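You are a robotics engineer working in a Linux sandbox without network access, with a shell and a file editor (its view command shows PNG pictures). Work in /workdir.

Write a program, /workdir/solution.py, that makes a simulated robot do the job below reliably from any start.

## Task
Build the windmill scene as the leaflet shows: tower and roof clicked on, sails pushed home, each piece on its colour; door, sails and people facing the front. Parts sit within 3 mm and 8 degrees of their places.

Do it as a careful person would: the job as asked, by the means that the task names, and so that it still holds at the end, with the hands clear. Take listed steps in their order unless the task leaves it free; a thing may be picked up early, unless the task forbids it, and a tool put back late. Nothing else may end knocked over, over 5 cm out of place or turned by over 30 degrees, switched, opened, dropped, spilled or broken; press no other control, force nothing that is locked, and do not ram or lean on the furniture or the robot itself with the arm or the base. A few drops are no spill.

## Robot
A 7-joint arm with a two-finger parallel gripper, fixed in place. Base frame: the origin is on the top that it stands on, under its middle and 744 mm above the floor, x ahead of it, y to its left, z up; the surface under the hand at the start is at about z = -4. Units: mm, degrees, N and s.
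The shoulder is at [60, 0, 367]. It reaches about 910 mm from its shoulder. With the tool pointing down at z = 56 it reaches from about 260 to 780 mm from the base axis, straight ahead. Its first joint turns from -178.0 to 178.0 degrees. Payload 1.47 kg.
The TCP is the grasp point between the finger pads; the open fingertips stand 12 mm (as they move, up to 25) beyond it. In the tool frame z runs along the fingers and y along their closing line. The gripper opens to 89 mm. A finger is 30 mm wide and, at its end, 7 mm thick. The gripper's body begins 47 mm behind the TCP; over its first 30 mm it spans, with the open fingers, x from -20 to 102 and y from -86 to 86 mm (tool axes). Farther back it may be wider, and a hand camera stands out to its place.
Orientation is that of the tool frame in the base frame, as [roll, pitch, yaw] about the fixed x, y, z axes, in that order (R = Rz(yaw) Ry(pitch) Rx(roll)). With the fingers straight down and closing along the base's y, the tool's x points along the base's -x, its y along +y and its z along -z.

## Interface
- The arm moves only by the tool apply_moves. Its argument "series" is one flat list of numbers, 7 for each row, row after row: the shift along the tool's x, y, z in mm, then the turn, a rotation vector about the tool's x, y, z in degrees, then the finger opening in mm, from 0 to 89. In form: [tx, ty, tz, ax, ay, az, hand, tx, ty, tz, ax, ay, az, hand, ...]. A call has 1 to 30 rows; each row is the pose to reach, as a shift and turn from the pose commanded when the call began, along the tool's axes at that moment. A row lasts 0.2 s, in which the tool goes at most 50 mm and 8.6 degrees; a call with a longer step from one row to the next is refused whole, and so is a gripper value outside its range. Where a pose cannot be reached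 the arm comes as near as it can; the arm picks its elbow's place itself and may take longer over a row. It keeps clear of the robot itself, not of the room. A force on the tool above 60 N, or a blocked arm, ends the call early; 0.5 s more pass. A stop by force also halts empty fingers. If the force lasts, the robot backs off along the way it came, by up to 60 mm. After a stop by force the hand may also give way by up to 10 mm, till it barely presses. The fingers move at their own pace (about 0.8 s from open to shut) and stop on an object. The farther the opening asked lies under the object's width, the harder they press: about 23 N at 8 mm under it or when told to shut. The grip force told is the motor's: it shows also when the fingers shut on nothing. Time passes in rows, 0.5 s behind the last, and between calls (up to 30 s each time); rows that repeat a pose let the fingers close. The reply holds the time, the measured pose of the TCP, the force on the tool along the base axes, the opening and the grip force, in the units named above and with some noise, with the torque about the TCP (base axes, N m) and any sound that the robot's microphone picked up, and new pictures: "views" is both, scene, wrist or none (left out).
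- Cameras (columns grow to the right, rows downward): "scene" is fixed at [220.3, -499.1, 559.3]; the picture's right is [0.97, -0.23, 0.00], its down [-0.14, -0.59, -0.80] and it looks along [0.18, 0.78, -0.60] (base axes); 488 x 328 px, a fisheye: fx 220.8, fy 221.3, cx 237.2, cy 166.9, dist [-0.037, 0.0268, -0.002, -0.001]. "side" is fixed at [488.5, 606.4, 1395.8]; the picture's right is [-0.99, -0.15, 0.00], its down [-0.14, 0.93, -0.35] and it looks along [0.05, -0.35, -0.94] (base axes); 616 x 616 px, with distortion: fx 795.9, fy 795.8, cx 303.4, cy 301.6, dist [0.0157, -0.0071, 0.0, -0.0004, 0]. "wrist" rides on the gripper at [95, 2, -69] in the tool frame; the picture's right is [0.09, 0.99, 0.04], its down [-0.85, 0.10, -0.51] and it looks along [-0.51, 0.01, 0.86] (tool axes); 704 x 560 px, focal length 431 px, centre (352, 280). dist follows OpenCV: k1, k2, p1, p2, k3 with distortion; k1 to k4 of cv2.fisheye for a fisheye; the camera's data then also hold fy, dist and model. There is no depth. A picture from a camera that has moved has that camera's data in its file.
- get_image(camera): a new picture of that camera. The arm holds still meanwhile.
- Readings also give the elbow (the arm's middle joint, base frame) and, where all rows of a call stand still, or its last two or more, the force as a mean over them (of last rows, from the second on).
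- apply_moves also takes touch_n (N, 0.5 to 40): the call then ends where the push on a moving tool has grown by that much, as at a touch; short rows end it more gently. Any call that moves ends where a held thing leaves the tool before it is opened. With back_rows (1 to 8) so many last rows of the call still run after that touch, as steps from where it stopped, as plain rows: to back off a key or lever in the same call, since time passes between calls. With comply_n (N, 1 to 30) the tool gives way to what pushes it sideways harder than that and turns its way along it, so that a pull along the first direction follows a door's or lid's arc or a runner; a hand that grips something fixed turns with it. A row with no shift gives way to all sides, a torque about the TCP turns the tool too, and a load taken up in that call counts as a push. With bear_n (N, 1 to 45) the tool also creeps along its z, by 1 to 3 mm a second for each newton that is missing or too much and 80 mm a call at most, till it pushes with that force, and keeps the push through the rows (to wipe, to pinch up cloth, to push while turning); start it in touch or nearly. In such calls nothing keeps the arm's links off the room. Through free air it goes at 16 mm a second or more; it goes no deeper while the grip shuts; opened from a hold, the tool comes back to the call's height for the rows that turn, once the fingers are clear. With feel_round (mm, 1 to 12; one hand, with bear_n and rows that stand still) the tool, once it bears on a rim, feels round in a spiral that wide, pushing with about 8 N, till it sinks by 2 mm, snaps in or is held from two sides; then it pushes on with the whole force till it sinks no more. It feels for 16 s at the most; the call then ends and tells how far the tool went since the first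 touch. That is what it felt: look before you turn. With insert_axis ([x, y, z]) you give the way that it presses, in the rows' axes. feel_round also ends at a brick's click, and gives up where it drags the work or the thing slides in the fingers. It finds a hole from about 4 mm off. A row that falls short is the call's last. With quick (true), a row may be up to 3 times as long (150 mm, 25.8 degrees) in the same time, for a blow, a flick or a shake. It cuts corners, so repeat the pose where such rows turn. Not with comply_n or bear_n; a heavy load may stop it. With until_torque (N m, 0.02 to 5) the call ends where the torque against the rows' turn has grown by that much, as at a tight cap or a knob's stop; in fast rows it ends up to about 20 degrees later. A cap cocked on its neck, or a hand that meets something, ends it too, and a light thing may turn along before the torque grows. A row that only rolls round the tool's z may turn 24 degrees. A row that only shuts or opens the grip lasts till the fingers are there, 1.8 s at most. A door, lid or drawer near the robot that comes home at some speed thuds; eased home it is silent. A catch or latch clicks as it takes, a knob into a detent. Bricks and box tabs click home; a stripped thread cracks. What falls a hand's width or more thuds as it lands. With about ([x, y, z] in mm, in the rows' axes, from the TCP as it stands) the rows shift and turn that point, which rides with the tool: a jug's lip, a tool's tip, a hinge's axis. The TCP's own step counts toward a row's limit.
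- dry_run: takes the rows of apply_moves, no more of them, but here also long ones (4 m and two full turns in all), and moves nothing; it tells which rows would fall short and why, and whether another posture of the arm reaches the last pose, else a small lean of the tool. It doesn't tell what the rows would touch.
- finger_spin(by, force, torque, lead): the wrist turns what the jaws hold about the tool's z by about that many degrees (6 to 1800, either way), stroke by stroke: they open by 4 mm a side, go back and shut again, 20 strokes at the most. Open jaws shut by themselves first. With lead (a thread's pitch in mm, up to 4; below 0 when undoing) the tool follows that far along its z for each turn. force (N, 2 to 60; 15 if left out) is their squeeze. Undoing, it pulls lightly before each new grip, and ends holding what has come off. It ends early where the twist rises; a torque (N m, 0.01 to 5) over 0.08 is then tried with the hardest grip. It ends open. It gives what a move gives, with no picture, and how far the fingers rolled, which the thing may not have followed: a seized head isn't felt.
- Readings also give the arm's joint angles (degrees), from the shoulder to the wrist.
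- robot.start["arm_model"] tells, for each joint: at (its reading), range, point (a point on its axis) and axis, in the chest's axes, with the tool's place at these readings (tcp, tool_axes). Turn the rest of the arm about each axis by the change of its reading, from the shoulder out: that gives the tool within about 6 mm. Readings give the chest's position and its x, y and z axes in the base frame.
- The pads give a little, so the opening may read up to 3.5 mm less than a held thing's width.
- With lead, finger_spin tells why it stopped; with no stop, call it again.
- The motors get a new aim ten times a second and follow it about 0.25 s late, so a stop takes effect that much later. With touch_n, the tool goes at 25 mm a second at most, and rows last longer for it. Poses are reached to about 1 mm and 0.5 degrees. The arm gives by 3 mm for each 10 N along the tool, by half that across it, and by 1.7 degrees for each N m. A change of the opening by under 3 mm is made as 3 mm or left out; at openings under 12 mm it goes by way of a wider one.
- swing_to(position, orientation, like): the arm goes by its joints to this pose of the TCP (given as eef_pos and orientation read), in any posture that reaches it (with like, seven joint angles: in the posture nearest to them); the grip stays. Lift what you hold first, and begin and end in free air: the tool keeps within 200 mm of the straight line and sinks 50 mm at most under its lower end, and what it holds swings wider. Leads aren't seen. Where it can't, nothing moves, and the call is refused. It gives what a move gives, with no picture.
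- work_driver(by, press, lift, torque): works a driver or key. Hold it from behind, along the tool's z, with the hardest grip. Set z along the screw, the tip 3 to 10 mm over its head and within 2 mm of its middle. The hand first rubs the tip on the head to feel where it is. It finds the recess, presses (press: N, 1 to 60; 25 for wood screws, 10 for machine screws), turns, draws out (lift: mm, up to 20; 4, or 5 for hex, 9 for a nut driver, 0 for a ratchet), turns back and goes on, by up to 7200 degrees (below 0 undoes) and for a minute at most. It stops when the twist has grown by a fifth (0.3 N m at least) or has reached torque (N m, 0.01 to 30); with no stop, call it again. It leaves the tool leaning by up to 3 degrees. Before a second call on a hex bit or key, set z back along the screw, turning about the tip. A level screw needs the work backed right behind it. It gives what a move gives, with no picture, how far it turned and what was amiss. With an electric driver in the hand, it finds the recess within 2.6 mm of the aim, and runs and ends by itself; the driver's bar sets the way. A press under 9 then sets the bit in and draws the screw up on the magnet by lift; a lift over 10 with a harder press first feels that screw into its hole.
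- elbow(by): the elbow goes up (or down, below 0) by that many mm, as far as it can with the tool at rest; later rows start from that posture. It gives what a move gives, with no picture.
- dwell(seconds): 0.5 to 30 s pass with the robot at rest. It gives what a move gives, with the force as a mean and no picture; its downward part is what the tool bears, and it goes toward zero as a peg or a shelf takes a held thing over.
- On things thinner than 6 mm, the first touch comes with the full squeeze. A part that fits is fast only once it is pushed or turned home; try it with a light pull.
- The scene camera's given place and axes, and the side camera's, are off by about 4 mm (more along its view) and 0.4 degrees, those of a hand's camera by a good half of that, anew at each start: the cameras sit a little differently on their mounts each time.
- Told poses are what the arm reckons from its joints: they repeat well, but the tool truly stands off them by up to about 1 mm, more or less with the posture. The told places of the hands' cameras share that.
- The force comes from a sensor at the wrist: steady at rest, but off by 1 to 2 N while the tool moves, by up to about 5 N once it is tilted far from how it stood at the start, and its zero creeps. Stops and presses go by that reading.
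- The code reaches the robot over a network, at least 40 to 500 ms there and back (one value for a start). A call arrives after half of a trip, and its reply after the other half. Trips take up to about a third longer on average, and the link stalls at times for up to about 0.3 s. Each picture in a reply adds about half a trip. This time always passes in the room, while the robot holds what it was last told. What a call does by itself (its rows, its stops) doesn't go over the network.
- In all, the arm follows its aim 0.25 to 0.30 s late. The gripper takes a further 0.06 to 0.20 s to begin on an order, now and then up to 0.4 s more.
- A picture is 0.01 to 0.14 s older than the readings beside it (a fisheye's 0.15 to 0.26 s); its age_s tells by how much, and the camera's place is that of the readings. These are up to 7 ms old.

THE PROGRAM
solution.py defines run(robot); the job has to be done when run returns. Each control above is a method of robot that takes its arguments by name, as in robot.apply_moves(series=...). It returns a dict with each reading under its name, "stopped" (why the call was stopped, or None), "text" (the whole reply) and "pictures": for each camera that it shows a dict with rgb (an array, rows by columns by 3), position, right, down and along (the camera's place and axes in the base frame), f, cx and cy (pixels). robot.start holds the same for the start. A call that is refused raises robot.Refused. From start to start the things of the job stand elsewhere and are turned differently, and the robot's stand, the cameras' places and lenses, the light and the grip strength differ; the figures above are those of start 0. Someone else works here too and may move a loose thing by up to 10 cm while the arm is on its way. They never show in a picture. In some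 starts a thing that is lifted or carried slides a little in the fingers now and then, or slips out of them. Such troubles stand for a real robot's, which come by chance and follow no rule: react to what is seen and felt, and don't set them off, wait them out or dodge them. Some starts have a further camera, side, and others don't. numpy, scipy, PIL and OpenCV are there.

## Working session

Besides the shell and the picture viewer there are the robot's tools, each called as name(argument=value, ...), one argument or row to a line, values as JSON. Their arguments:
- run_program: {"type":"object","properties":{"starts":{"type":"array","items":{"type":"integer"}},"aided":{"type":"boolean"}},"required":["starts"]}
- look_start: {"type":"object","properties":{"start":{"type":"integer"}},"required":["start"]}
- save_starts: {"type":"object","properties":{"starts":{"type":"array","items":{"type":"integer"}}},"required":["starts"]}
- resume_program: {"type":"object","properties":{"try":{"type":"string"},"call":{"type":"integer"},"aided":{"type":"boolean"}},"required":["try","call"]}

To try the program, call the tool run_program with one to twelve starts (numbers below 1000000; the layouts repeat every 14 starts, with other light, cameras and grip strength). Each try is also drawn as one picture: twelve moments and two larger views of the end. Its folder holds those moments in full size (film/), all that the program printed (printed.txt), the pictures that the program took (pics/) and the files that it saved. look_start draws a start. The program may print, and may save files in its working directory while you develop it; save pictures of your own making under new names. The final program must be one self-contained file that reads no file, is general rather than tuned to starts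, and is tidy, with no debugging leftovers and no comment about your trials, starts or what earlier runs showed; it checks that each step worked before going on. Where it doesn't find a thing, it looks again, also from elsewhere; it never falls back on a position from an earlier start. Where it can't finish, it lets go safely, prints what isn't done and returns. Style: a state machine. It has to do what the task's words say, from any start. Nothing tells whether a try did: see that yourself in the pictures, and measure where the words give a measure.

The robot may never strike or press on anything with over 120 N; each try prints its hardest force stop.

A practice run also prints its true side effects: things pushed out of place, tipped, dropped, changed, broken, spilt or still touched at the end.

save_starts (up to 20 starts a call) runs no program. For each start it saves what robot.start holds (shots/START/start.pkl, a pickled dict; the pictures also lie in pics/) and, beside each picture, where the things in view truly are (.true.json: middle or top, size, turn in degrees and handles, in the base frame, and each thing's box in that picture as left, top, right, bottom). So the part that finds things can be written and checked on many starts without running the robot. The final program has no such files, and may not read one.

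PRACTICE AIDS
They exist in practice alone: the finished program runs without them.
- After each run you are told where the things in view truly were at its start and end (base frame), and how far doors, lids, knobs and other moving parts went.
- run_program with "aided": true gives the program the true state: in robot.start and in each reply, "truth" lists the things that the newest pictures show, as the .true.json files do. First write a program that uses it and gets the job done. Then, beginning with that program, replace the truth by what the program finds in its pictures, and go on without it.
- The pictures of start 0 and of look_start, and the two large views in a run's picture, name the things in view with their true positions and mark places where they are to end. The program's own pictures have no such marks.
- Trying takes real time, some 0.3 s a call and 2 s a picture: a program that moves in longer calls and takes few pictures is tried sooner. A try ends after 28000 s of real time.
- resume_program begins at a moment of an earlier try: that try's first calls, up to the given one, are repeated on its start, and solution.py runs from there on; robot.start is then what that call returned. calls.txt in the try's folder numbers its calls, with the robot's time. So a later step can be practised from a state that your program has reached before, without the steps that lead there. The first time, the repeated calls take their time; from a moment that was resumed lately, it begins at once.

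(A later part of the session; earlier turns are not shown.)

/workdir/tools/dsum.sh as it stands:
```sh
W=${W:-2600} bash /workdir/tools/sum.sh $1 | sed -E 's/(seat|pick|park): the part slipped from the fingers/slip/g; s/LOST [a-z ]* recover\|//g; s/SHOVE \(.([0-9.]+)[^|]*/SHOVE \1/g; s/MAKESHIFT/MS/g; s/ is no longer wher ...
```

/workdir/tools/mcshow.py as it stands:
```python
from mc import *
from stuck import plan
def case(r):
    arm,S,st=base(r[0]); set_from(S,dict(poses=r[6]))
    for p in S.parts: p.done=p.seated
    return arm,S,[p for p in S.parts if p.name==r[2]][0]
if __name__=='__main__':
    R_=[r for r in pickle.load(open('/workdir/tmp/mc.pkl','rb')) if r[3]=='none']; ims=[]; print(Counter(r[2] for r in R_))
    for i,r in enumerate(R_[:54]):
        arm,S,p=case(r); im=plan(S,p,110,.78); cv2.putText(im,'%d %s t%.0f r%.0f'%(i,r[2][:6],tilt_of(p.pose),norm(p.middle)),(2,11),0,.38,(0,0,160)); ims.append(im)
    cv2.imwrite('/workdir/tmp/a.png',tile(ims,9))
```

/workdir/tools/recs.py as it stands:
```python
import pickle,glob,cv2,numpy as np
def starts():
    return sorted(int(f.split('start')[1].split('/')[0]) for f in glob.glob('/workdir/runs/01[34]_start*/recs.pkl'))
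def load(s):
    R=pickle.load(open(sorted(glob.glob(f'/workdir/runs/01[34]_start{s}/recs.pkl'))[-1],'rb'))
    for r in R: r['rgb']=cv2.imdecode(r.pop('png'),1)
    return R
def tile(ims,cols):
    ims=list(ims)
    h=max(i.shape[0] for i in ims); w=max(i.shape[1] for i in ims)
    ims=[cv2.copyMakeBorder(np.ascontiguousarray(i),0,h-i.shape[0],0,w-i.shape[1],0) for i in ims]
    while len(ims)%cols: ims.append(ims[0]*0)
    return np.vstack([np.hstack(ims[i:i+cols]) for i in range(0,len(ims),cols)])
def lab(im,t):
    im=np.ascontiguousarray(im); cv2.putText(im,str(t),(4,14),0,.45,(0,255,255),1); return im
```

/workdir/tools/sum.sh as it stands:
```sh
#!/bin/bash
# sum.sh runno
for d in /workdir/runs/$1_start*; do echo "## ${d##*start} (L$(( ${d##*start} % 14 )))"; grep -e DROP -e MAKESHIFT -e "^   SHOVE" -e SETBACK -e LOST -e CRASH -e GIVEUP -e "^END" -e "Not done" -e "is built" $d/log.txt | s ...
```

```bash
cd /workdir && cp tmp/final_b.py solution.py; bash tools/dsum.sh 045; for s in 140 154 126; do echo "#### $s"; awk '/== PICK sails/{f=1} /== CHECK sails/{exit} f' runs/045_start$s/log.txt | grep -vE "  off " | cut -c1-175 | head -60; done
```

```text
## 126 (L0)
LOST roof watch|inspect: the roof gone|The scene is built.|END calls [588, 129] t 800 cpu 70|

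## 140 (L0)
LOST tower inspect|The scene is built.|END calls [560, 129] t 894 cpu 67|

## 152 (L12)
LOST hill confirm_host|seat: the hill gone|The scene is built.|END calls [598, 135] t 771 cpu 61|

## 154 (L0)
The scene is built.|END calls [630, 124] t 937 cpu 66|

#### 140
== PICK sails call 199 t 315 cpu 30
   grip cost 4.2 pitch 60 aside 13 h 32 spin 120 [ 42.1  70.3 -31.3  57.2 -47.2  27.  -82.9]
  pic 57 call 204 [733.5 324.2 131.9] az 158 el -1
   confirm_place sails 1 q 0.53 [ 0.9  0.1 -0. ] [ 0.  0. -0.]  ERR [ 0.4 -0.7  0.4] yaw -0.2 tilt 0.1/0
    206 apply_moves [66.3  0.1 38.2 -0.  -0.   0.  33. ] at [830.2, 287.7, 88.8] F [2.08, 1.58, 0.6] w 33.3  
   gripped 20.3 of 21.0
== SEAT sails call 209 t 333 cpu 32
  pic 58 call 214 [634.4 237.  263.6] az 41 el 63
   measure_load sails 1 q 0.49 [-0.   0.6  0.1] [ 0.  -0.  -0.8]  ERR [-0.2 -0.2 -0.7] yaw -0.2 tilt 89.7/90
   refit hill 1 q 0.51 [-0.8 -1.1 -0.3] [-0.  0. -0.]  ERR [0.7 1.1 1.8] yaw 0.5 tilt 0.0/0
   refit tower 1 q 0.43 [-0.  -0.1 -0.2] [ 0.  -0.   0.1]  ERR [-0.   0.9  0.1] yaw 0.7 tilt 0.0/0
   refit roof 0 q 0.00 [-0.  0.  0.] [0. 0. 0.]  ERR [0.2 0.9 0.9] yaw -0.2 tilt 0.0/0
    215 apply_moves [29.8 -0.4 17.3 -0.7  0.  -0.4  0. ] at [591.0, 213.4, 172.7] F [0.14, 2.37, -0.48] w 20.3  
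  pic 59 call 216 [659.2 213.6 262.4] az 41 el 62
   measure_load sails 1 q 0.49 [-0.1  0.   0. ] [ 0.   0.  -0.1]  ERR [ 0.6  0.5 -1.3] yaw -0.3 tilt 89.7/90
   refit hill 2 q 0.50 [-0.   0.1 -0. ] [-0.  0.  0.]  ERR [0.8 1.  1.8] yaw 0.6 tilt 0.0/0
   refit tower 2 q 0.42 [ 0.   0.2 -0.4] [ 0.  -0.   0.2]  ERR [ 0.2  0.7 -0.3] yaw 0.9 tilt 0.0/0
   refit roof 0 q 0.00 [-0. -0.  0.] [0. 0. 0.]  ERR [0.4 0.7 0.5] yaw -0.0 tilt 0.0/0
    217 apply_moves [ 8.7  0.2  5.6  0.   0.1 -0.2  0. ] at [598.6, 205.2, 172.4] F [-0.02, 2.59, -0.8] w 20.3  
    218 apply_moves [13.8  0.1  8.  -0.   0.  -0.   0. ] at [609.0, 193.3, 172.5] F [0.0, 2.5, -0.7] w 20.3  
    219 apply_moves [13.8  0.1  8.  -0.   0.  -0.   0. ] at [620.5, 182.1, 171.4] F [-0.3, 2.5, -0.2] w 20.3  
    220 apply_moves [13.8  0.1  8.  -0.   0.  -0.   0. ] at [629.1, 173.3, 172.0] F [-0.4, 3.1, -0.5] w 20.3 stopped in row 24: tou 
    221 apply_moves [-0. -0.  0. -0.  0. -0.  0.] at [629.1, 173.2, 172.0] F [-0.27, 2.81, -0.5] w 20.3  
    222 apply_moves [-1.   0.4 -1.2 -0.   0.  -0.   0. ] at [627.9, 174.1, 172.4] F [0.0, 2.2, -1.4] w 20.3  
    223 apply_moves [ 6.9  0.   4.  -0.   0.  -0.   0. ] at [628.9, 173.2, 172.2] F [-0.2, 3.0, -0.6] w 20.3 stopped in row 6: touc 
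    224 apply_moves [-0. -0.  0. -0.  0. -0.  0.] at [628.8, 173.1, 172.5] F [-0.03, 2.64, -1.75] w 20.3  
    225 apply_moves [-0.2 -0.2  0.3 -0.   0.  -0.   0. ] at [628.8, 173.1, 172.5] F [-0.24, 2.57, -2.27] w 20.3  
    226 apply_moves [-0.2 -0.2  0.4 -0.   0.  -0.   0. ] at [628.8, 173.1, 172.5] F [-0.27, 2.6, -2.27] w 20.3  
    227 apply_moves [-0.2 -0.2  0.4 -0.   0.  -0.   0. ] at [628.8, 173.2, 172.4] F [-0.42, 2.65, -1.05] w 20.3  
    228 apply_moves [-0.1 -0.1  0.3 -0.   0.  -0.   0. ] at [628.8, 173.1, 172.3] F [-0.03, 2.56, -0.74] w 20.3  
    229 apply_moves [ 0. -0. -0. -0.  0. -0. 33.] at [628.8, 173.1, 172.3] F [0.04, 2.5, -0.32] w 33.3  
    230 apply_moves [-76.7   0.3 -46.4   0.6  -0.1   0.6  33. ] at [567.0, 237.2, 174.5] F [-0.1, 2.3, -0.2] w 33.3  
#### 154
== PICK sails call 196 t 294 cpu 29
   grip cost 4.3 pitch 60 aside 13 h 32 spin 30 [ 41.9  70.7 -31.2  56.6 -47.8  27.6 -82.3]
  pic 48 call 201 [735.2 315.1 132.5] az 159 el -5
   confirm_place sails 1 q 0.48 [0.6 1.  0. ] [0. 0. 0.]  ERR [ 1.5 -0.5  0.2] yaw -0.5 tilt 0.5/0
    203 apply_moves [66.6  0.2 37.7 -0.  -0.  -0.  33.1] at [831.2, 287.8, 88.4] F [-0.51, 0.31, -0.88] w 33.1  
   gripped 20.5 of 21.1
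== SEAT sails call 206 t 311 cpu 31
  pic 49 call 211 [639.3 242.8 256.8] az 34 el 61
   measure_load sails 1 q 0.21 [-0.  -0.7 -0.6] [ 0.   0.  -0.6]  ERR [-1.8  0.7  0.5] yaw 13.7 tilt 89.8/89
   measure_load sails 1 q 0.50 [-2.  -0.5  0.9] [0.  0.2 1.9]  ERR [-1.1 -2.1 -2.4] yaw -12.9 tilt 89.6/89
   refit hill 1 q 0.64 [-1.  -0.1  0.3] [0.  0.  0.1]  ERR [1.5 0.1 2.1] yaw 0.5 tilt 0.0/0
   refit tower 1 q 0.50 [ 0.4 -0.1 -0.1] [0.  0.  0.2]  ERR [ 1.2 -0.4  0.3] yaw 0.8 tilt 0.0/0
   refit roof 0 q 0.00 [ 0. -0.  0.] [ 0.  0. -0.]  ERR [ 1.4 -0.3  2.2] yaw -0.0 tilt 0.0/0
    212 apply_moves [29.   0.2 13.1  1.7  0.4  0.8  0. ] at [592.6, 217.3, 175.6] F [-0.15, 0.3, 0.0] w 20.2  
  pic 50 call 213 [660.1 218.5 261.9] az 34 el 63
   measure_load sails 1 q 0.48 [-0.   0.2  0.1] [ 0.   0.1 -0.2]  ERR [-1.8 -2.  -2.5] yaw 44.9 tilt 89.6/89
   refit hill 2 q 0.56 [ 0.1  0.1 -0. ] [0. 0. 0.]  ERR [ 1.5 -0.1  2. ] yaw 0.5 tilt 0.0/0
   refit tower 2 q 0.46 [ 0.  -0.  -0.1] [ 0.  0. -0.]  ERR [ 1.1 -0.5  0.2] yaw 0.8 tilt 0.0/0
   refit roof 0 q 0.00 [0. 0. 0.] [ 0.  0. -0.]  ERR [ 1.4 -0.5  2. ] yaw -0.1 tilt 0.0/0
    214 apply_moves [ 8.7  0.1  5.2 -0.2  0.1 -0.1  0. ] at [598.9, 209.7, 175.4] F [-0.15, 0.16, -0.32] w 20.2  
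    215 apply_moves [13.8  0.   8.1  0.  -0.  -0.   0. ] at [602.5, 205.9, 174.7] F [-0.8, 0.4, -0.7] w 20.2 stopped in row 12: tou 
    216 apply_moves [-0.  0.  0.  0. -0. -0.  0.] at [602.1, 206.1, 175.0] F [-0.85, 0.23, -1.27] w 20.2  
    217 apply_moves [-1.6 -0.  -0.2  0.  -0.  -0.   0. ] at [601.1, 206.9, 175.1] F [-0.4, -0.1, -0.5] w 20.2  
    218 apply_moves [13.8  0.   8.1  0.  -0.  -0.   0. ] at [602.2, 205.8, 174.6] F [-0.8, 0.8, -0.8] w 20.2 stopped in row 6: touc 
    219 apply_moves [-0.  0.  0.  0. -0. -0.  0.] at [602.2, 205.8, 174.6] F [-0.52, 0.56, -0.76] w 20.2  
    220 apply_moves [-1.6 -0.3 -0.2  0.  -0.  -0.   0. ] at [601.0, 206.6, 173.4] F [-0.5, 0.3, -0.3] w 20.2  
    221 apply_moves [13.8  0.   8.1  0.  -0.  -0.   0. ] at [602.2, 205.5, 173.8] F [-1.4, 0.2, -0.7] w 20.2 stopped in row 6: touc 
    222 apply_moves [ 0.  0. -0.  0. -0. -0.  0.] at [602.0, 205.7, 174.8] F [-1.13, -0.1, -0.78] w 20.2  
    223 apply_moves [-1.6  0.4 -0.3  0.  -0.  -0.   0. ] at [600.9, 206.5, 174.6] F [-0.2, 0.0, -0.7] w 20.2  
    224 apply_moves [13.8  0.   8.1  0.  -0.  -0.   0. ] at [602.1, 204.8, 174.2] F [-0.4, 0.2, -1.0] w 20.2 stopped in row 7: touc 
    225 apply_moves [-6.6 -0.  -3.9  0.  -0.  -0.   0. ] at [596.9, 210.8, 174.0] F [0.0, 0.5, -0.5] w 20.2  
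    226 apply_moves [-5.9 -0.1 -5.7  0.  -0.   0.   0. ] at [592.5, 217.5, 176.4] F [-0.14, 0.45, -0.55] w 20.2  
  pic 51 call 227 [659.7 220.2 262.9] az 35 el 63
   measure_load sails 1 q 0.50 [-0.  -0.1 -0. ] [ 0.   0.7 -0.5]  ERR [-1.8 -1.6 -2.4] yaw 44.2 tilt 89.4/89
   refit hill 1 q 0.69 [ 0.3 -0.1  0. ] [0. 0. 0.]  ERR [ 1.3 -0.2  2. ] yaw 0.5 tilt 0.0/0
   refit tower 1 q 0.42 [ 0.1 -0.   0. ] [0.  0.  0.1]  ERR [ 0.8 -0.6  0.3] yaw 0.9 tilt 0.0/0
   refit roof 0 q 0.00 [0. 0. 0.] [ 0.  0. -0.]  ERR [ 1.1 -0.6  2.1] yaw 0.0 tilt 0.0/0
    228 apply_moves [ 8.1  0.2  5.2 -0.4  0.7 -0.3  0. ] at [598.9, 210.1, 176.2] F [-0.56, 0.17, -0.62] w 20.2  
    229 apply_moves [13.7  0.   8.2  0.   0.   0.   0. ] at [601.7, 207.7, 175.8] F [-0.5, 0.9, -0.8] w 20.2 stopped in row 11: tou 
    230 apply_moves [ 0.  0. -0.  0. -0.  0.  0.] at [601.7, 207.8, 175.8] F [-0.44, 0.6, -0.85] w 20.2  
    231 apply_moves [-1.3 -0.7 -0.7  0.  -0.   0.   0. ] at [601.4, 208.7, 175.7] F [-0.1, 0.3, -0.7] w 20.2  
    232 apply_moves [13.7  0.   8.2  0.  -0.   0.   0. ] at [602.4, 207.3, 174.8] F [-0.8, 0.3, -1.2] w 20.2 stopped in row 6: touc 
    233 apply_moves [ 0.  0.  0.  0. -0.  0.  0.] at [602.4, 207.5, 174.8] F [-0.73, 0.08, -0.96] w 20.2  
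    234 apply_moves [-1.6 -0.  -0.2  0.  -0.   0.   0. ] at [601.1, 208.0, 175.0] F [-0.6, 0.1, -0.8] w 20.2  
    235 apply_moves [13.7  0.   8.2  0.  -0.   0.   0. ] at [602.1, 206.3, 174.3] F [-1.1, 0.4, -1.0] w 20.2 stopped in row 8: touc 
    236 apply_moves [ 0.  0. -0.  0. -0.  0.  0.] at [602.1, 206.3, 174.2] F [-0.89, 0.16, -0.85] w 20.2  
    237 apply_moves [-1.6  0.2 -0.2  0.  -0.   0.   0. ] at [600.8, 206.9, 174.4] F [-0.2, 0.3, -0.5] w 20.2  
    238 apply_moves [13.7  0.   8.2  0.  -0.   0.   0. ] at [602.1, 205.6, 173.8] F [-0.5, 0.5, -0.9] w 20.2 stopped in row 7: touc 
    239 apply_moves [-6.4 -0.  -3.8  0.  -0.   0.   0. ] at [597.0, 211.3, 174.6] F [-0.4, 0.5, -0.4] w 20.2  
    240 apply_moves [-6.1  0.5 -5.3  0.  -0.   0.   0. ] at [591.8, 217.6, 175.7] F [-0.12, 0.3, -0.32] w 20.2  
  pic 52 call 241 [659.  220.8 262. ] az 36 el 63
   measure_load sails 1 q 0.50 [-0.   0.1  0. ] [0.  0.  0.1]  ERR [-1.2 -1.8 -3.1] yaw 44.8 tilt 89.7/90
   refit hill 1 q 0.66 [ 0.   0.1 -0.2] [ 0.  0. -0.]  ERR [ 1.4 -0.3  1.9] yaw 0.5 tilt 0.0/0
   refit tower 1 q 0.41 [-0.1 -0.1  0. ] [0.  0.  0.1]  ERR [ 1.  -0.6  0.1] yaw 1.0 tilt 0.0/0
   refit roof 0 q 0.00 [0. 0. 0.] [0. 0. 0.]  ERR [ 1.2 -0.5  2. ] yaw 0.1 tilt 0.0/0
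    242 apply_moves [7.6 0.1 6.9 0.2 0.1 0.  0. ] at [597.9, 209.3, 174.5] F [-0.35, 0.31, -0.75] w 20.2  
    243 apply_moves [13.7  0.   8.3 -0.   0.  -0.   0. ] at [602.3, 204.9, 173.5] F [-0.4, 1.2, -1.0] w 20.2 stopped in row 14: tou 
    244 apply_moves [-0.  0. -0. -0.  0. -0.  0.] at [602.2, 204.9, 173.4] F [-0.12, 0.75, -1.04] w 20.2  
    245 apply_moves [-1.3 -0.7 -0.7 -0.   0.  -0.   0. ] at [601.9, 206.1, 173.5] F [0.0, 0.2, -0.7] w 20.2  
    246 apply_moves [13.7  0.   8.3 -0.   0.  -0.   0. ] at [602.2, 204.7, 173.1] F [-0.5, 0.3, -0.9] w 20.2 stopped in row 5: touc 
#### 126
== PICK sails call 210 t 282 cpu 30
   grip cost 4.2 pitch 60 aside 13 h 32 spin 120 [ 41.7  70.4 -30.6  56.5 -46.9  27.9 -83.9]
  pic 57 call 215 [734.9 324.  136. ] az 162 el -2
   confirm_place sails 1 q 0.51 [-0.6  1.1 -0. ] [0. 0. 0.]  ERR [0.3 0.5 1.7] yaw -0.4 tilt 0.5/0
    217 apply_moves [66.1  0.6 38.4 -0.  -0.   0.  33.1] at [829.6, 288.6, 89.8] F [0.12, -0.25, -0.08] w 32.8  
   gripped 20.4 of 21.1
== SEAT sails call 220 t 298 cpu 32
  pic 58 call 225 [632.2 238.  264.9] az 39 el 59
   measure_load sails 1 q 0.42 [-1.9 -0.4  0.7] [-0.  -0.3  1.5]  ERR [ 0.2  0.1 -0.2] yaw 0.7 tilt 89.6/89
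   measure_load sails 1 q 0.44 [-2.9 -0.2  0.8] [-0.5  0.  -0.2]  ERR [-0.3 -0.3 -1.3] yaw 0.1 tilt 89.5/89
   refit hill 1 q 0.61 [-1.9 -0.3  0.2] [0.  0.  0.2]  ERR [0.6 1.8 2.9] yaw 0.6 tilt 0.0/0
   refit tower 1 q 0.49 [ 0.6 -0.1 -0.2] [ 0.   0.  -0.1]  ERR [1.1 1.3 1.2] yaw 0.4 tilt 0.0/0
   refit roof 0 q 0.00 [-0. -0.  0.] [0. 0. 0.]  ERR [1.4 1.4 2.9] yaw -0.1 tilt 0.0/0
    226 apply_moves [32.  -1.  15.5  1.4 -0.2  0.7  0. ] at [594.7, 213.0, 176.0] F [0.02, -0.11, -0.44] w 20.4  
  pic 59 call 227 [657.3 213.  267.6] az 39 el 60
   measure_load sails 1 q 0.44 [-0.1 -0.1  0. ] [-0.  -0.   0.1]  ERR [-0.   0.4  0.4] yaw 0.9 tilt 89.6/89
   refit hill 2 q 0.55 [ 0.1  0.2 -0.1] [ 0.  0. -0.]  ERR [0.6 1.7 2.8] yaw 0.6 tilt 0.0/0
   refit tower 2 q 0.51 [-0.  -0.1 -0.1] [0. 0. 0.]  ERR [1.1 1.2 1. ] yaw 0.4 tilt 0.0/0
   refit roof 0 q 0.00 [ 0. -0.  0.] [ 0.  0. -0.]  ERR [1.5 1.2 2.7] yaw -0.1 tilt 0.0/0
    228 apply_moves [ 8.7 -0.   5.2  0.1  0.   0.   0. ] at [601.6, 205.5, 175.5] F [-0.1, 0.03, -0.55] w 20.4  
    229 apply_moves [13.9  0.   7.9 -0.   0.   0.   0. ] at [606.6, 199.5, 175.0] F [-0.3, -0.5, -0.8] w 20.4 stopped in row 16: tou 
    230 apply_moves [0. 0. 0. 0. 0. 0. 0.] at [606.3, 199.3, 175.5] F [-0.83, -0.82, -1.53] w 20.4  
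    231 apply_moves [-1.6  0.2 -0.2  0.   0.   0.   0. ] at [605.5, 201.2, 175.4] F [-0.2, 0.0, -0.8] w 20.4  
    232 apply_moves [13.9  0.   7.9  0.   0.   0.   0. ] at [608.5, 197.3, 175.0] F [-0.6, -0.6, -0.5] w 20.4 stopped in row 10: tou 
    233 apply_moves [0. 0. 0. 0. 0. 0. 0.] at [608.5, 197.4, 175.0] F [-0.55, -0.64, -0.49] w 20.4  
    234 apply_moves [-1.4  0.6 -0.5  0.   0.   0.   0. ] at [607.5, 198.3, 174.8] F [-0.2, -0.2, -0.7] w 20.4  
    235 apply_moves [13.9  0.   7.9  0.   0.   0.   0. ] at [617.7, 186.6, 175.3] F [-0.1, 0.1, -0.8] w 20.4  
    236 apply_moves [13.9  0.   7.9  0.   0.   0.   0. ] at [627.4, 177.0, 175.2] F [-0.6, -0.2, -0.6] w 20.4 stopped in row 25: tou 
    237 apply_moves [-0.  0.  0.  0. -0. -0.  0.] at [627.5, 176.9, 175.0] F [-0.32, -0.16, -0.73] w 20.4  
    238 apply_moves [-1.6  0.4 -0.2  0.  -0.  -0.   0. ] at [626.7, 177.8, 174.7] F [-0.2, -0.1, -1.0] w 20.4  
    239 apply_moves [12.2  0.   7.   0.  -0.  -0.   0. ] at [631.5, 172.5, 174.5] F [-0.4, 0.4, -0.4] w 20.4 stopped in row 15: tou 
    240 apply_moves [-0.  0.  0.  0.  0.  0.  0.] at [631.4, 172.5, 174.5] F [-0.34, 0.26, -0.38] w 20.4  
    241 apply_moves [-1.1  0.2 -1.   0.   0.   0.   0. ] at [630.7, 173.3, 174.5] F [0.3, -0.1, -0.3] w 20.4  
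    242 apply_moves [7. 0. 4. 0. 0. 0. 0.] at [631.6, 172.9, 174.5] F [-0.4, 0.2, -0.1] w 20.4 stopped in row 6: touc 
    243 apply_moves [-0.  0.  0.  0.  0.  0.  0.] at [631.5, 172.9, 174.5] F [-0.29, -0.03, -0.1] w 20.4  
    244 apply_moves [-0.1 -0.   0.1  0.   0.   0.   0. ] at [631.5, 172.9, 174.5] F [-0.26, -0.14, -0.04] w 20.4  
    245 apply_moves [-0.1 -0.   0.1  0.   0.   0.   0. ] at [631.5, 172.9, 174.5] F [-0.26, -0.2, -0.04] w 20.4  
    246 apply_moves [-0.1 -0.   0.1  0.   0.   0.   0. ] at [630.8, 172.0, 174.4] F [0.09, -0.01, -0.28] w 20.4  
    247 apply_moves [-0.1 -0.1  0.1  0.   0.   0.   0. ] at [630.8, 172.0, 174.3] F [0.1, 0.01, -0.09] w 20.4  
    248 apply_moves [-0.1 -0.1  0.1  0.   0.   0.   0. ] at [630.7, 172.0, 174.3] F [0.1, 0.04, -0.11] w 20.4  
    249 apply_moves [-0.1 -0.1  0.1  0.   0.   0.   0. ] at [630.7, 172.0, 174.3] F [0.07, 0.01, -0.11] w 20.4  
    250 apply_moves [-0.1 -0.1  0.1  0.   0.   0.   0. ] at [630.7, 172.0, 174.3] F [0.05, 0.0, -0.13] w 20.4  
    251 apply_moves [-0.1 -0.1  0.1  0.   0.   0.   0. ] at [630.8, 172.1, 173.9] F [-0.53, -0.04, 1.37] w 20.4  
    252 apply_moves [ 0.   0.1 -0.1  0.   0.   0.   0. ] at [630.8, 172.0, 174.1] F [-0.07, -0.32, 1.03] w 20.4  
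    253 apply_moves [-0.  -0.  -0.   0.   0.   0.  33.1] at [630.6, 172.1, 173.6] F [-0.14, -0.2, -0.06] w 33.2  
    254 apply_moves [-78.4   0.  -44.6  -1.4   0.2  -0.7  33.1] at [567.7, 237.3, 174.9] F [-0.2, 0.0, 0.2] w 33.2  
```

```bash
cd /workdir && cmp solution.py tmp/final_b.py && echo "final file in place"
```

```text
final file in place
```

run_program(
  starts=[164,165,166,167],
)

```text
start 164: the program ran to its end; ended at 1041 s after 534 calls; force stops 0; side effects: none; picture: runs/046_start164/film.png
truly, at the start (base frame, mm): plaster hill middle [507.0, 115.0, 5.0], turned -134.0 degrees; sail cross middle [707.0, 325.0, 38.0], turned -35.0 degrees; clay cypress middle [367.0, -129.0, 50.0], turned -148.0 degrees; clay cypress middle [197.0, -151.0, 50.0], turned -115.0 degrees; brown shepherd figure middle [289.0, -24.0, 30.0], turned -92.0 degrees; red drummer figure middle [321.0, -99.0, 30.0], turned 88.0 degrees; clay well middle [255.0, 69.0, 8.0], turned 79.0 degrees; clay sack middle [507.0, -231.0, 16.0], turned 46.0 degrees; white miller figure middle [213.0, -51.0, 30.0], turned -58.0 degrees; purple lavender seller figure middle [340.0, -173.0, 30.0], turned -90.0 degrees; blue water carrier figure middle [430.0, -172.0, 30.0], turned 147.0 degrees; mill tower middle [467.0, 299.0, 21.0], turned -159.0 degrees; mill roof middle [554.0, 440.0, 28.0], turned -113.0 degrees; leaflet middle [674.0, -26.0, 122.0], turned -133.0 degrees
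truly, at the end (base frame, mm): plaster hill middle [507.0, 115.0, 5.0], turned -134.0 degrees; sail cross middle [559.0, 153.0, 146.0], turned -17.0 degrees; clay cypress middle [445.0, -22.0, 67.0], turned -158.0 degrees; clay cypress middle [642.0, 180.0, 67.0], turned -42.0 degrees; brown shepherd figure middle [529.0, 67.0, 47.0], turned -134.0 degrees; red drummer figure middle [487.0, 22.0, 47.0], turned -134.0 degrees; clay well middle [426.0, 34.0, 26.0], turned 159.0 degrees; clay sack middle [570.0, 252.0, 34.0], turned -122.0 degrees; white miller figure middle [457.0, 138.0, 47.0], turned -135.0 degrees; purple lavender seller figure middle [414.0, 95.0, 47.0], turned -134.0 degrees; blue water carrier figure middle [371.0, 51.0, 47.0], turned -134.0 degrees; mill tower middle [577.0, 135.0, 69.0], turned -135.0 degrees; mill roof middle [577.0, 135.0, 157.0], turned -135.0 degrees
The scene is built.

start 165: the program ran to its end; ended at 1369 s after 651 calls; force stops 0; side effects: none; picture: runs/046_start165/film.png
truly, at the start (base frame, mm): plaster hill middle [198.0, 460.0, 12.0], turned 15.0 degrees; sail cross middle [407.0, 740.0, 32.0], turned -5.0 degrees; clay cypress middle [143.0, 315.0, 58.0], turned -117.0 degrees; clay cypress middle [447.0, 39.0, 58.0], turned -57.0 degrees; brown shepherd figure middle [417.0, 198.0, 37.0], turned 112.0 degrees; red drummer figure middle [377.0, 263.0, 37.0], turned 46.0 degrees; clay well middle [330.0, 158.0, 15.0], turned 120.0 degrees; clay sack middle [280.0, 187.0, 23.0], turned -120.0 degrees; white miller figure middle [160.0, 100.0, 37.0], turned -69.0 degrees; purple lavender seller figure middle [350.0, 308.0, 37.0], turned 23.0 degrees; blue water carrier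 figure middle [409.0, 318.0, 37.0], turned -135.0 degrees; mill tower middle [192.0, 632.0, 28.0], turned -166.0 degrees; mill roof middle [117.0, 764.0, 35.0], turned 63.0 degrees; leaflet middle [559.0, 391.0, 133.0], turned -87.0 degrees
truly, at the end (base frame, mm): plaster hill middle [195.0, 458.0, 12.0], turned 15.0 degrees; sail cross middle [413.0, 785.0, 32.0], turned -7.0 degrees; clay cypress middle [320.0, 546.0, 75.0], turned 172.0 degrees; clay cypress middle [43.0, 471.0, 75.0], turned 77.0 degrees; brown shepherd figure middle [200.0, 512.0, 55.0], turned 15.0 degrees; red drummer figure middle [260.0, 529.0, 55.0], turned 15.0 degrees; clay well middle [308.0, 486.0, 33.0], turned 30.0 degrees; clay sack middle [71.0, 371.0, 41.0], turned -141.0 degrees; white miller figure middle [228.0, 412.0, 55.0], turned 15.0 degrees; purple lavender seller figure middle [288.0, 428.0, 55.0], turned 15.0 degrees; blue water carrier figure middle [348.0, 444.0, 55.0], turned 15.0 degrees; mill tower middle [123.0, 476.0, 77.0], turned 16.0 degrees; mill roof middle [123.0, 476.0, 166.0], turned 15.0 degrees
pick: the part slipped from the fingers
shove: there is no room to get at the sail cross
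shove: there is no room to get at the sail cross
shove: there is no room to get at the sail cross
shove: there is no room to get at the sail cross
shove: there is no room to get at the sail cross
shove: there is no room to get at the sail cross
Not done: sail cross.

start 166: the program ran to its end; ended at 916 s after 581 calls; force stops 0; side effects: none; picture: runs/046_start166/film.png
truly, at the start (base frame, mm): plaster hill middle [359.0, 396.0, 4.0], turned -95.0 degrees; sail cross middle [432.0, 713.0, 35.0], turned -29.0 degrees; clay cypress middle [419.0, 52.0, 47.0], turned -73.0 degrees; clay cypress middle [435.0, 97.0, 47.0], turned -85.0 degrees; brown shepherd figure middle [553.0, 96.0, 27.0], turned -178.0 degrees; red drummer figure middle [294.0, 53.0, 27.0], turned -157.0 degrees; clay well middle [377.0, -21.0, 7.0], turned -29.0 degrees; clay sack middle [359.0, 139.0, 15.0], turned -128.0 degrees; white miller figure middle [257.0, 24.0, 27.0], turned -127.0 degrees; purple lavender seller figure middle [406.0, 191.0, 27.0], turned -159.0 degrees; blue water carrier figure middle [470.0, 362.0, 27.0], turned 96.0 degrees; mill tower middle [179.0, 385.0, 19.0], turned 27.0 degrees; mill roof middle [194.0, 497.0, 26.0], turned -38.0 degrees
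truly, at the end (base frame, mm): plaster hill middle [360.0, 397.0, 4.0], turned -96.0 degrees; sail cross middle [374.0, 457.0, 138.0], turned 27.0 degrees; clay cypress middle [396.0, 258.0, 63.0], turned -109.0 degrees; clay cypress middle [421.0, 527.0, 63.0], turned -130.0 degrees; brown shepherd figure middle [405.0, 375.0, 44.0], turned -95.0 degrees; red drummer figure middle [399.0, 317.0, 44.0], turned -95.0 degrees; clay well middle [347.0, 288.0, 23.0], turned 130.0 degrees; clay sack middle [324.0, 536.0, 31.0], turned 100.0 degrees; white miller figure middle [308.0, 384.0, 44.0], turned -96.0 degrees; purple lavender seller figure middle [302.0, 326.0, 44.0], turned -95.0 degrees; blue water carrier figure middle [296.0, 268.0, 44.0], turned -96.0 degrees; mill tower middle [399.0, 454.0, 65.0], turned -95.0 degrees; mill roof middle [399.0, 454.0, 149.0], turned -94.0 degrees
The scene is built.

start 167: the program ran to its end; ended at 887 s after 557 calls; force stops 0; side effects: none; picture: runs/046_start167/film.png
truly, at the start (base frame, mm): 
truly, at the end (base frame, mm): plaster hill middle [310.0, 337.0, 6.0], turned -91.0 degrees; sail cross middle [321.0, 404.0, 153.0], turned 105.0 degrees; clay cypress middle [363.0, 189.0, 71.0], turned -97.0 degrees; clay cypress middle [366.0, 484.0, 71.0], turned 98.0 degrees; brown shepherd figure middle [362.0, 317.0, 50.0], turned -91.0 degrees; red drummer figure middle [361.0, 254.0, 50.0], turned -92.0 degrees; clay well middle [307.0, 218.0, 27.0], turned 158.0 degrees; clay sack middle [259.0, 485.0, 36.0], turned -173.0 degrees; white miller figure middle [255.0, 319.0, 50.0], turned -91.0 degrees; purple lavender seller figure middle [254.0, 255.0, 50.0], turned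 -91.0 degrees; blue water carrier figure middle [254.0, 191.0, 50.0], turned -90.0 degrees; mill tower middle [348.0, 403.0, 73.0], turned -91.0 degrees; mill roof middle [348.0, 403.0, 165.0], turned -91.0 degrees
The scene is built.
```

```bash
cd /workdir; python - <<'E'
import glob,json,cv2,numpy as np
F=sorted(glob.glob('runs/046_start165/pics/*_wrist.png')); J=[json.load(open(f[:-3]+'json')) for f in F]; p=np.array([410,762,32.])
def px(j):
    d=p-j['position']; z=d@j['along']; return j['cx']+j['f']*(d@j['right'])/z,j['cy']+j['f']*(d@j['down'])/z,z
K=[i for i,j in enumerate(J) if 0<px(j)[2]<300 and abs(px(j)[0]-352)<150 and abs(px(j)[1]-250)<150]
print([F[i].split('/')[-1][:3] for i in K]); ims=[]
for i in K[:6]:
    im=cv2.imread(F[i]); im=cv2.resize(im,(560,445),interpolation=cv2.INTER_AREA); cv2.putText(im,F[i].split('/')[-1][:3],(4,18),0,.6,(0,255,255),2); ims.append(im)
cv2.imwrite('tmp/last.png',np.vstack([np.hstack(ims[:3]),np.hstack(ims[3:])]))
E
```

```text
['254', '257', '261', '308', '312', '317', '321', '325', '329', '653', '658', '673', '678', '693', '697']
```

View /workdir/tmp/last.png

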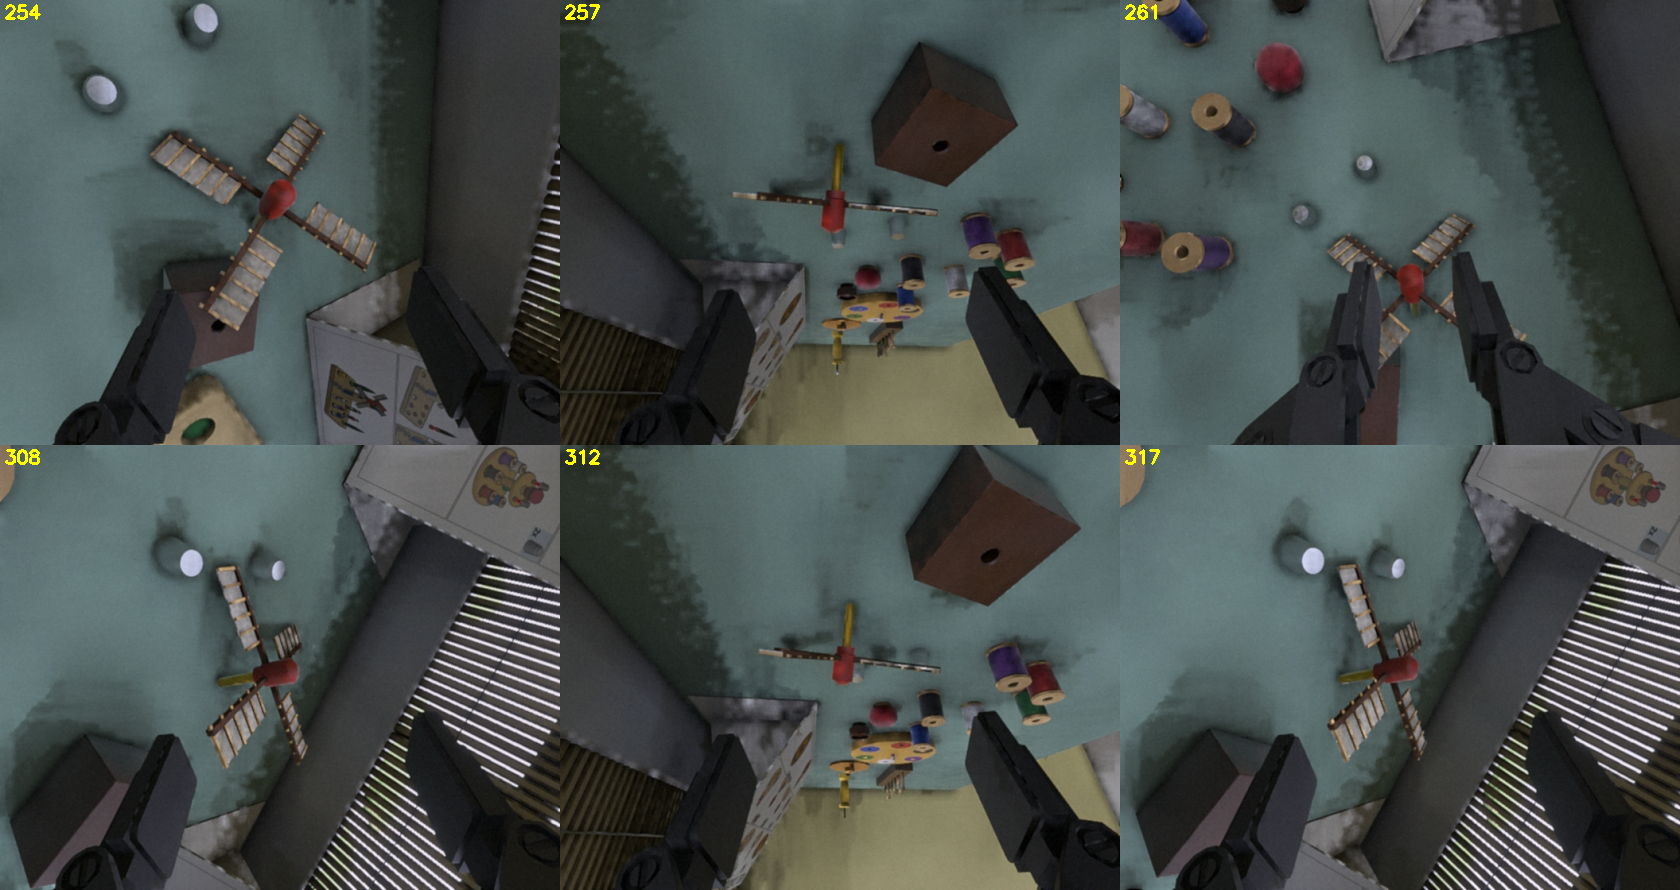

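```bash
cd /workdir && cat tools/dev.py | cut -c1-220; ls tmp/scene*.pkl | tr '\n' ' '; ls tools | tr '\n' ' '; grep -l makeshift_grips tools/*.py tmp/*.py 2>/dev/null
```

```text
import sys,time,pickle,glob,os
sys.path.insert(0,'/workdir/tools')
from recs import *
for _f in sorted(glob.glob('/workdir/src/*.py')): exec(compile(open(_f).read(),_f,'exec'))
np.set_printoptions(suppress=True,precision=2,linewidth=200)
_lay=Scene.lay_out_parts
def _lay2(S): _lay(S); S.parts[2].name='sails'
Scene.lay_out_parts=_lay2
def overlay(v,shape,frame,half=None,size=256,draw=True):
    idx,l,r=shape.outline_seen(origin(inverse(frame))); px=v.pixels(carry(frame,shape.edges.middle[idx]))
    c=(px.max(0)+px.min(0))/2; h=half or (px.max(0)-px.min(0)).max()/2+8; k=size/(2*h)
    A=np.array([[k,0,-k*(c[0]-h)],[0,k,-k*(c[1]-h)]])
    im=cv2.warpAffine((255*np.clip((v.rgb*v.camera.gain)[:,:,::-1]/255,0,1)**.7).astype(np.uint8),A,(size,size),flags=cv2.INTER_CUBIC)
    if draw:
        for p in (px@A[:,:2].T+A[:,2])[v.shows(carry(frame,shape.edges.middle[idx]))]: cv2.circle(im,(int(p[0]*8),int(p[1]*8)),4,(0,255,255),-1,cv2.LINE_AA,3)
    return np.ascontiguousarray(im[::-1,::-1])
def truths(R):
    T=[]
    for r in R:
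        for t in r['truth'] or []:
            if 'centre' not in t: continue
            same=[i for i,u in enumerate(T) if u['name']==t['name'] and (norm(np.subtract(u['centre'],t['centre']))<22 or any(w in t['name'] for w in ('figure','mill ','sail c','sack','well','hill')))]
            if same: T[same[0]]=t
            else: T.append(t)
    return T
def kind_of(name):
    for k in ('hill','tower','roof','cypress','sack','well','miller','shepherd','drummer','lavender seller','water carrier'):
        if k in name and any(w in name for w in('figure','mill ','clay','plaster')): return k
    if name=='sail cross': return 'sails'
import functools
LT=functools.lru_cache(4)(lambda c:likeness_table(np.array(c))); CAST=[np.zeros(3)]
class Cam(Camera):
    def __init__(s): pass
def shapes():
    SH={'hill':Shape(hill_skins()),'tower':Shape(tower_skins()),'roof':Shape(roof_skins()),'sails':Shape(sails_skins()),'cypress':Shape(cypress_skins()),'sack':Shape(sack_skins()),'well':Shape(well_skins())}
    SH.update({k:Shape(figure_skins(*v)) for k,v in FIGURES.items()}); return SH
def scene(s):
    st=pickle.load(open(f'/workdir/shots/{s}/start.pkl','rb')); cam=Camera(st); d=pickle.load(open(f'/workdir/tmp/scene{s}.pkl','rb'))
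    cam.fix,cam.gain=d['fix'],d['gain']; S=Scene(cam)
    for k in ('scale','table','zone','open','walls','clutter'): setattr(S,k,d[k])
    S.hill.pose=d['hill']; S.hill.kind=hill_kind(S.scale); S.lay_out_parts()
    for p,q in zip(S.parts,d["poses"]): p.set_loose(q)
    return st,S
def truth_of(p,T):
    return min([t for t in T if kind_of(t['name'])==p.name.replace('left ','').replace('right ','')],key=lambda t:norm((p.middle-t['centre'])[:2]))
def rundir(s): return s if '_' in str(s) and os.path.isdir(str(s)) else os.path.dirname(sorted(glob.glob(f'/workdir/runs/{s}/views.pkl' if '_' in str(s) else f'/workdir/runs/*_start{s}/views.pkl'))[-1])
def pics(s,want=None):
    f=open(rundir(s)+'/views.pkl','rb'); out={}
    while True:
        try: p=pickle.load(f)
        except Exception: return out
        if want is None or p['n'] in want: p['rgb']=cv2.imdecode(p['jpg'],1)
        del p['jpg']; out[p['n']]=p
def view_of(p,ref=None):
    c=Cam(); r=ref or p; c.mount,c.fix,c.gain=r['mount'],r['fix'],r['gain']; c.cast=r.get('cast',CAST[0]); c.likeness=LT(tuple(c.cast)); return View(c,p,p['w'])
def survey_of(s):
    log=open(rundir(s)+'/log.txt').read().split('   hill ')[0]; n=log.count('  pic ')
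    P=pics(s,range(n+7)); ref=P[n]; V=[view_of(P[i],ref) for i in range(n)]; c=V[0].camera
    S=Scene(c); S.scale,S.table=ref['scale'],ref['table']; S.hill.kind=hill_kind(S.scale); S.hill.set_loose(ref['poses']['hill'][0]); S.lay_out_parts()
    for v in V: v.camera=c
    for p in S.parts:
        if p.name in ref['poses']: p.set_loose(ref['poses'][p.name][0])
    if not os.environ.get('NOCAST'): c.learn_cast(V,S.known()[:2]); CAST[0]=c.cast
    return P,V,S
def plan_image(S,V,extra=None):
    g=PLAN+S.table*Z; acc=np.zeros(PLAN.shape); cnt=np.zeros(PLAN.shape[:2])
    for v in V:
        q=carry(inverse(v.pose),g); ok=v.shows(q); acc[ok]+=v.rgb.reshape(-1,3)[v.index(q[ok])]*v.camera.gain; cnt+=ok
    im=(255*np.clip(acc/np.maximum(cnt,1)[...,None]/255,0,1)**.7)[...,::-1].astype(np.uint8)
    pts=S.points() if extra is None else extra; pts=pts[np.argsort(pts[:,2])]
    im[cell_at(pts)]=cv2.applyColorMap(np.uint8(np.clip(pts[:,2]/1.6,0,255))[:,None],cv2.COLORMAP_JET)[:,0]
    return np.ascontiguousarray(im[::-1,::-1])
def sections(s,pat):
    import re; out=[]
    for sec in open(rundir(s)+'/log.txt').read().split('\n== ')[1:]:
        if re.match(pat,sec): out.append((sec.split(' call')[0],[int(x) for x in re.findall(r'  pic (\d+)',sec)]))
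    return out
def set_from(S,p):
    for q in (S.hill,*S.parts):
        if q.name in p['poses']: q.set_loose(p['poses'][q.name][0]); q.seated=p['poses'][q.name][1]
        else: q.pose=None
def err(part,pose,T):
    h=part.kind.hull; mid=carry(pose,(h.max(0)+h.min(0))/2); c=[t for t in T or [] if kind_of(t['name'])==part.name.replace('left ','').replace('right ','')]
    if not c: return '?'
    t=min(c,key=lambda t:norm(mid-t['centre'])); return '%s y%.1f t%.0f/%s'%(np.round(mid-t['centre'],1),wrap(yaw_of(pose)-t['yaw'],part.kind.period),tilt_of(pose),t['tilt'])
tmp/scene14.pkl tmp/scene15.pkl tmp/scene16.pkl tmp/scene17.pkl tmp/scene18.pkl tmp/scene19.pkl tmp/scene20.pkl tmp/scene21.pkl tmp/scene22.pkl tmp/scene23.pkl tmp/scene24.pkl tmp/scene25.pkl tmp/scene26.pkl tmp/scene27.pkl tmp/scene30.pkl tmp/scene31.pkl after.sh audit.py baremap.py cnt.sh colplot.py colsamp.py crop2.py crops.py dev.py dsum.sh ed.py endcheck.py fitdims.py lastviews.py lostshow.py lst.py mc.py mc2.py mcshow.py mont.py moved.py multi.py ortho.py recs.py route.py route2.py sailplane.py sec.sh show.py showfit.py stat.py stuck.py sum.sh t1.py t10.py t11.py t12.py t13.py t14.py t15.py t16.py t17.py t18.py t19.py t2.py t20.py t21.py t22.py t23.py t24.py t25.py t26.py t27.py t28.py t29.py t3.py t30.py t31.py t32.py t33.py t34.py t4.py t40.py t41.py t42.py t43.py t44.py t45.py t46.py t47.py t48.py t5.py t50.py t51.py t52.py t53.py t54.py t55.py t56.py t57.py t58.py t59.py t6.py t60.py t61.py t62.py t63.py t7.py t8.py t9.py tabplot.py trimlog.sh truefit.py truthdb.py tools/mc.py
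tools/mc2.py
tools/t48.py
tmp/final_a.py
tmp/final_b.py
```

```bash
cd /workdir && cat tools/mc2.py | cut -c1-240; nproc; for s in $(seq 40 160); do [ $((s%14)) = 11 ] && ls -d runs/*_start$s/views.pkl 2>/dev/null; done; sed -n 255,270p runs/046_start165/calls.txt; cat src/30_scene.py | sed -n 95,182p
```

```text
from mcshow import *
def two(r):
    arm,S,p=case(r); rng=np.random.default_rng(0); out=[]; t=time.time()
    for k in range(3):
        s=choose_shove(arm,S,p,rng)
        if s.pose is None: out.append('X%d'%len(shove_strokes(S,p)[0])); break
        g=S.ground(p.middle); p.pose=shift(s.stroke)@p.pose; 
        if S.ground(p.middle)<g:
            while S.over_hill(p.points,12).any(): p.pose=shift(s.stroke/10)@p.pose
            p.pose=shift((S.table-g)*Z)@p.pose; out.append('fall')
        out.append('%.0f/%.0f'%(norm(s.stroke),180-tilt_of(s.pose)))
        if choose_grip(arm,S,p,90*Z,rng,makeshift_grips).cost<np.inf: out.append('ok'); break
    return ' '.join(out)+' %.0fs'%(time.time()-t)
if __name__=='__main__':
    A=pickle.load(open('/workdir/tmp/mc.pkl','rb')); R_=[r for r in A if r[3]=='none']+[r for r in A if r[3]=='cleared']
    with Pool(2) as pool: print(' | '.join('%d: %s'%x for x in enumerate(pool.map(two,R_,1))))
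2
runs/018_start53/views.pkl
runs/031_start53/views.pkl
runs/020_start67/views.pkl
runs/022_start81/views.pkl
runs/025_start109/views.pkl
255 484.1 s swing_to
256 484.4 s get_image
257 490.4 s swing_to
258 493.3 s swing_to
259 496.3 s swing_to
260 499.0 s swing_to
261 500.8 s swing_to
262 502.5 s swing_to
263 504.3 s swing_to
264 504.6 s get_image
265 506.1 s swing_to
266 510.2 s swing_to
267 511.3 s swing_to
268 511.6 s get_image
269 542.8 s swing_to
270 546.9 s swing_to


def plan_of(views, points, paint):
    """How like the paint each point looks, on average over the views."""
    seen, like = tally(views, points, paint)
    return like / (seen + 0.3)


def cell_at(points):
    cells = np.clip((points[..., :2] - PLAN[0, 0, :2]) / STEP + 0.5, 0, np.subtract(PLAN.shape[:2], 1))
    return tuple(np.moveaxis(cells.astype(np.int16), -1, 0))


def quality_of(sighting):
    return sighting.quality


def showing(views, point):
    return [view for view in views if view.shows(carry(inverse(view.pose), point + 12 * SIGHTS)).any()]


class Scene:
    """What the pictures have told about the table, the hill and the parts."""

    def __init__(self, camera):
        self.camera, self.scale, self.table = camera, NOMINAL_SCALE, 0.0
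        self.hill, self.parts = Part("hill", hill_kind(NOMINAL_SCALE)), []
        self.zone = self.open = None
        self.walls = self.clutter = np.zeros((0, 3))

    def known(self, but=None):
        return [part for part in (self.hill, *self.parts) if part.pose is not None and part is not but]

    def neighbours(self, part):
        return [other for other in self.known(part) if other.host and not other.lost]

    def guests(self, part):
        return [other for other in self.parts if other.seated and other.host is part]

    def lost(self):
        return {part for part in (self.hill, *self.parts) if part.lost}

    def over_hill(self, points, margin=0):
        if self.hill.pose is None:
            return np.zeros(np.shape(points)[:-1], bool)
        return (abs(carry(inverse(self.hill.pose), points)) < self.hill.kind.hull.max(0) + margin)[..., :2].all(-1)

    def ground(self, points):
        """The height of what a loose thing rests on at these places."""
        return self.table + HILL_TOP * self.scale * self.over_hill(points)

    def points(self, but=None):
        return np.vstack([STAND, self.walls, self.clutter, *(part.points for part in self.known(but))])

    def obstacles(self, but=None):
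        """What is in the way.  Till the table is mapped, all that could stand on it is."""
        return Obstacles(self.points(but), 150 if self.zone is None else self.table)

    def can_take(self, part):
        """Whether the part's seat is ready for it."""
        return part.host is self.hill or part.host.done

    def goal(self, part, like=None):
        """Where a part belongs; of the turns that look alike, the one nearest to a given pose."""
        goal = part.host.pose @ part.seat
        if tilt_of(goal) < 45:
            goal = shift(origin(goal)) @ turn(Z, yaw_of(self.hill.pose))
        if like is None:
            return goal
        spin = yaw_of(inverse(goal) @ like)
        return goal @ turn(Z, spin if part.kind.period == ROUND else spin - wrap(spin, part.kind.period))

    def parking_place(self, near):
        """A place on the table with room all round, in easy reach."""
        free = np.uint8(self.open)
        free[cell_at(self.points())] = 0
        room = STEP * cv2.distanceTransform(free, cv2.DIST_L2, 5)
        stretch = abs(norm(PLAN) - HANDY_REACH)
        merit = np.minimum(room, 130) - stretch ** 2 / 500 - norm(PLAN - near) / 15
        return PLAN[np.unravel_index(np.where(room > 45, merit, -np.inf).argmax(), room.shape)] + self.table * Z

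    def move(self, part, pose):
        """Gives a part a new pose, and takes along what is seated in it."""
        for guest in self.guests(part):
            self.move(guest, pose @ inverse(part.pose) @ guest.pose)
        part.pose, part.lost = pose, False

    def watch(self, view):
```

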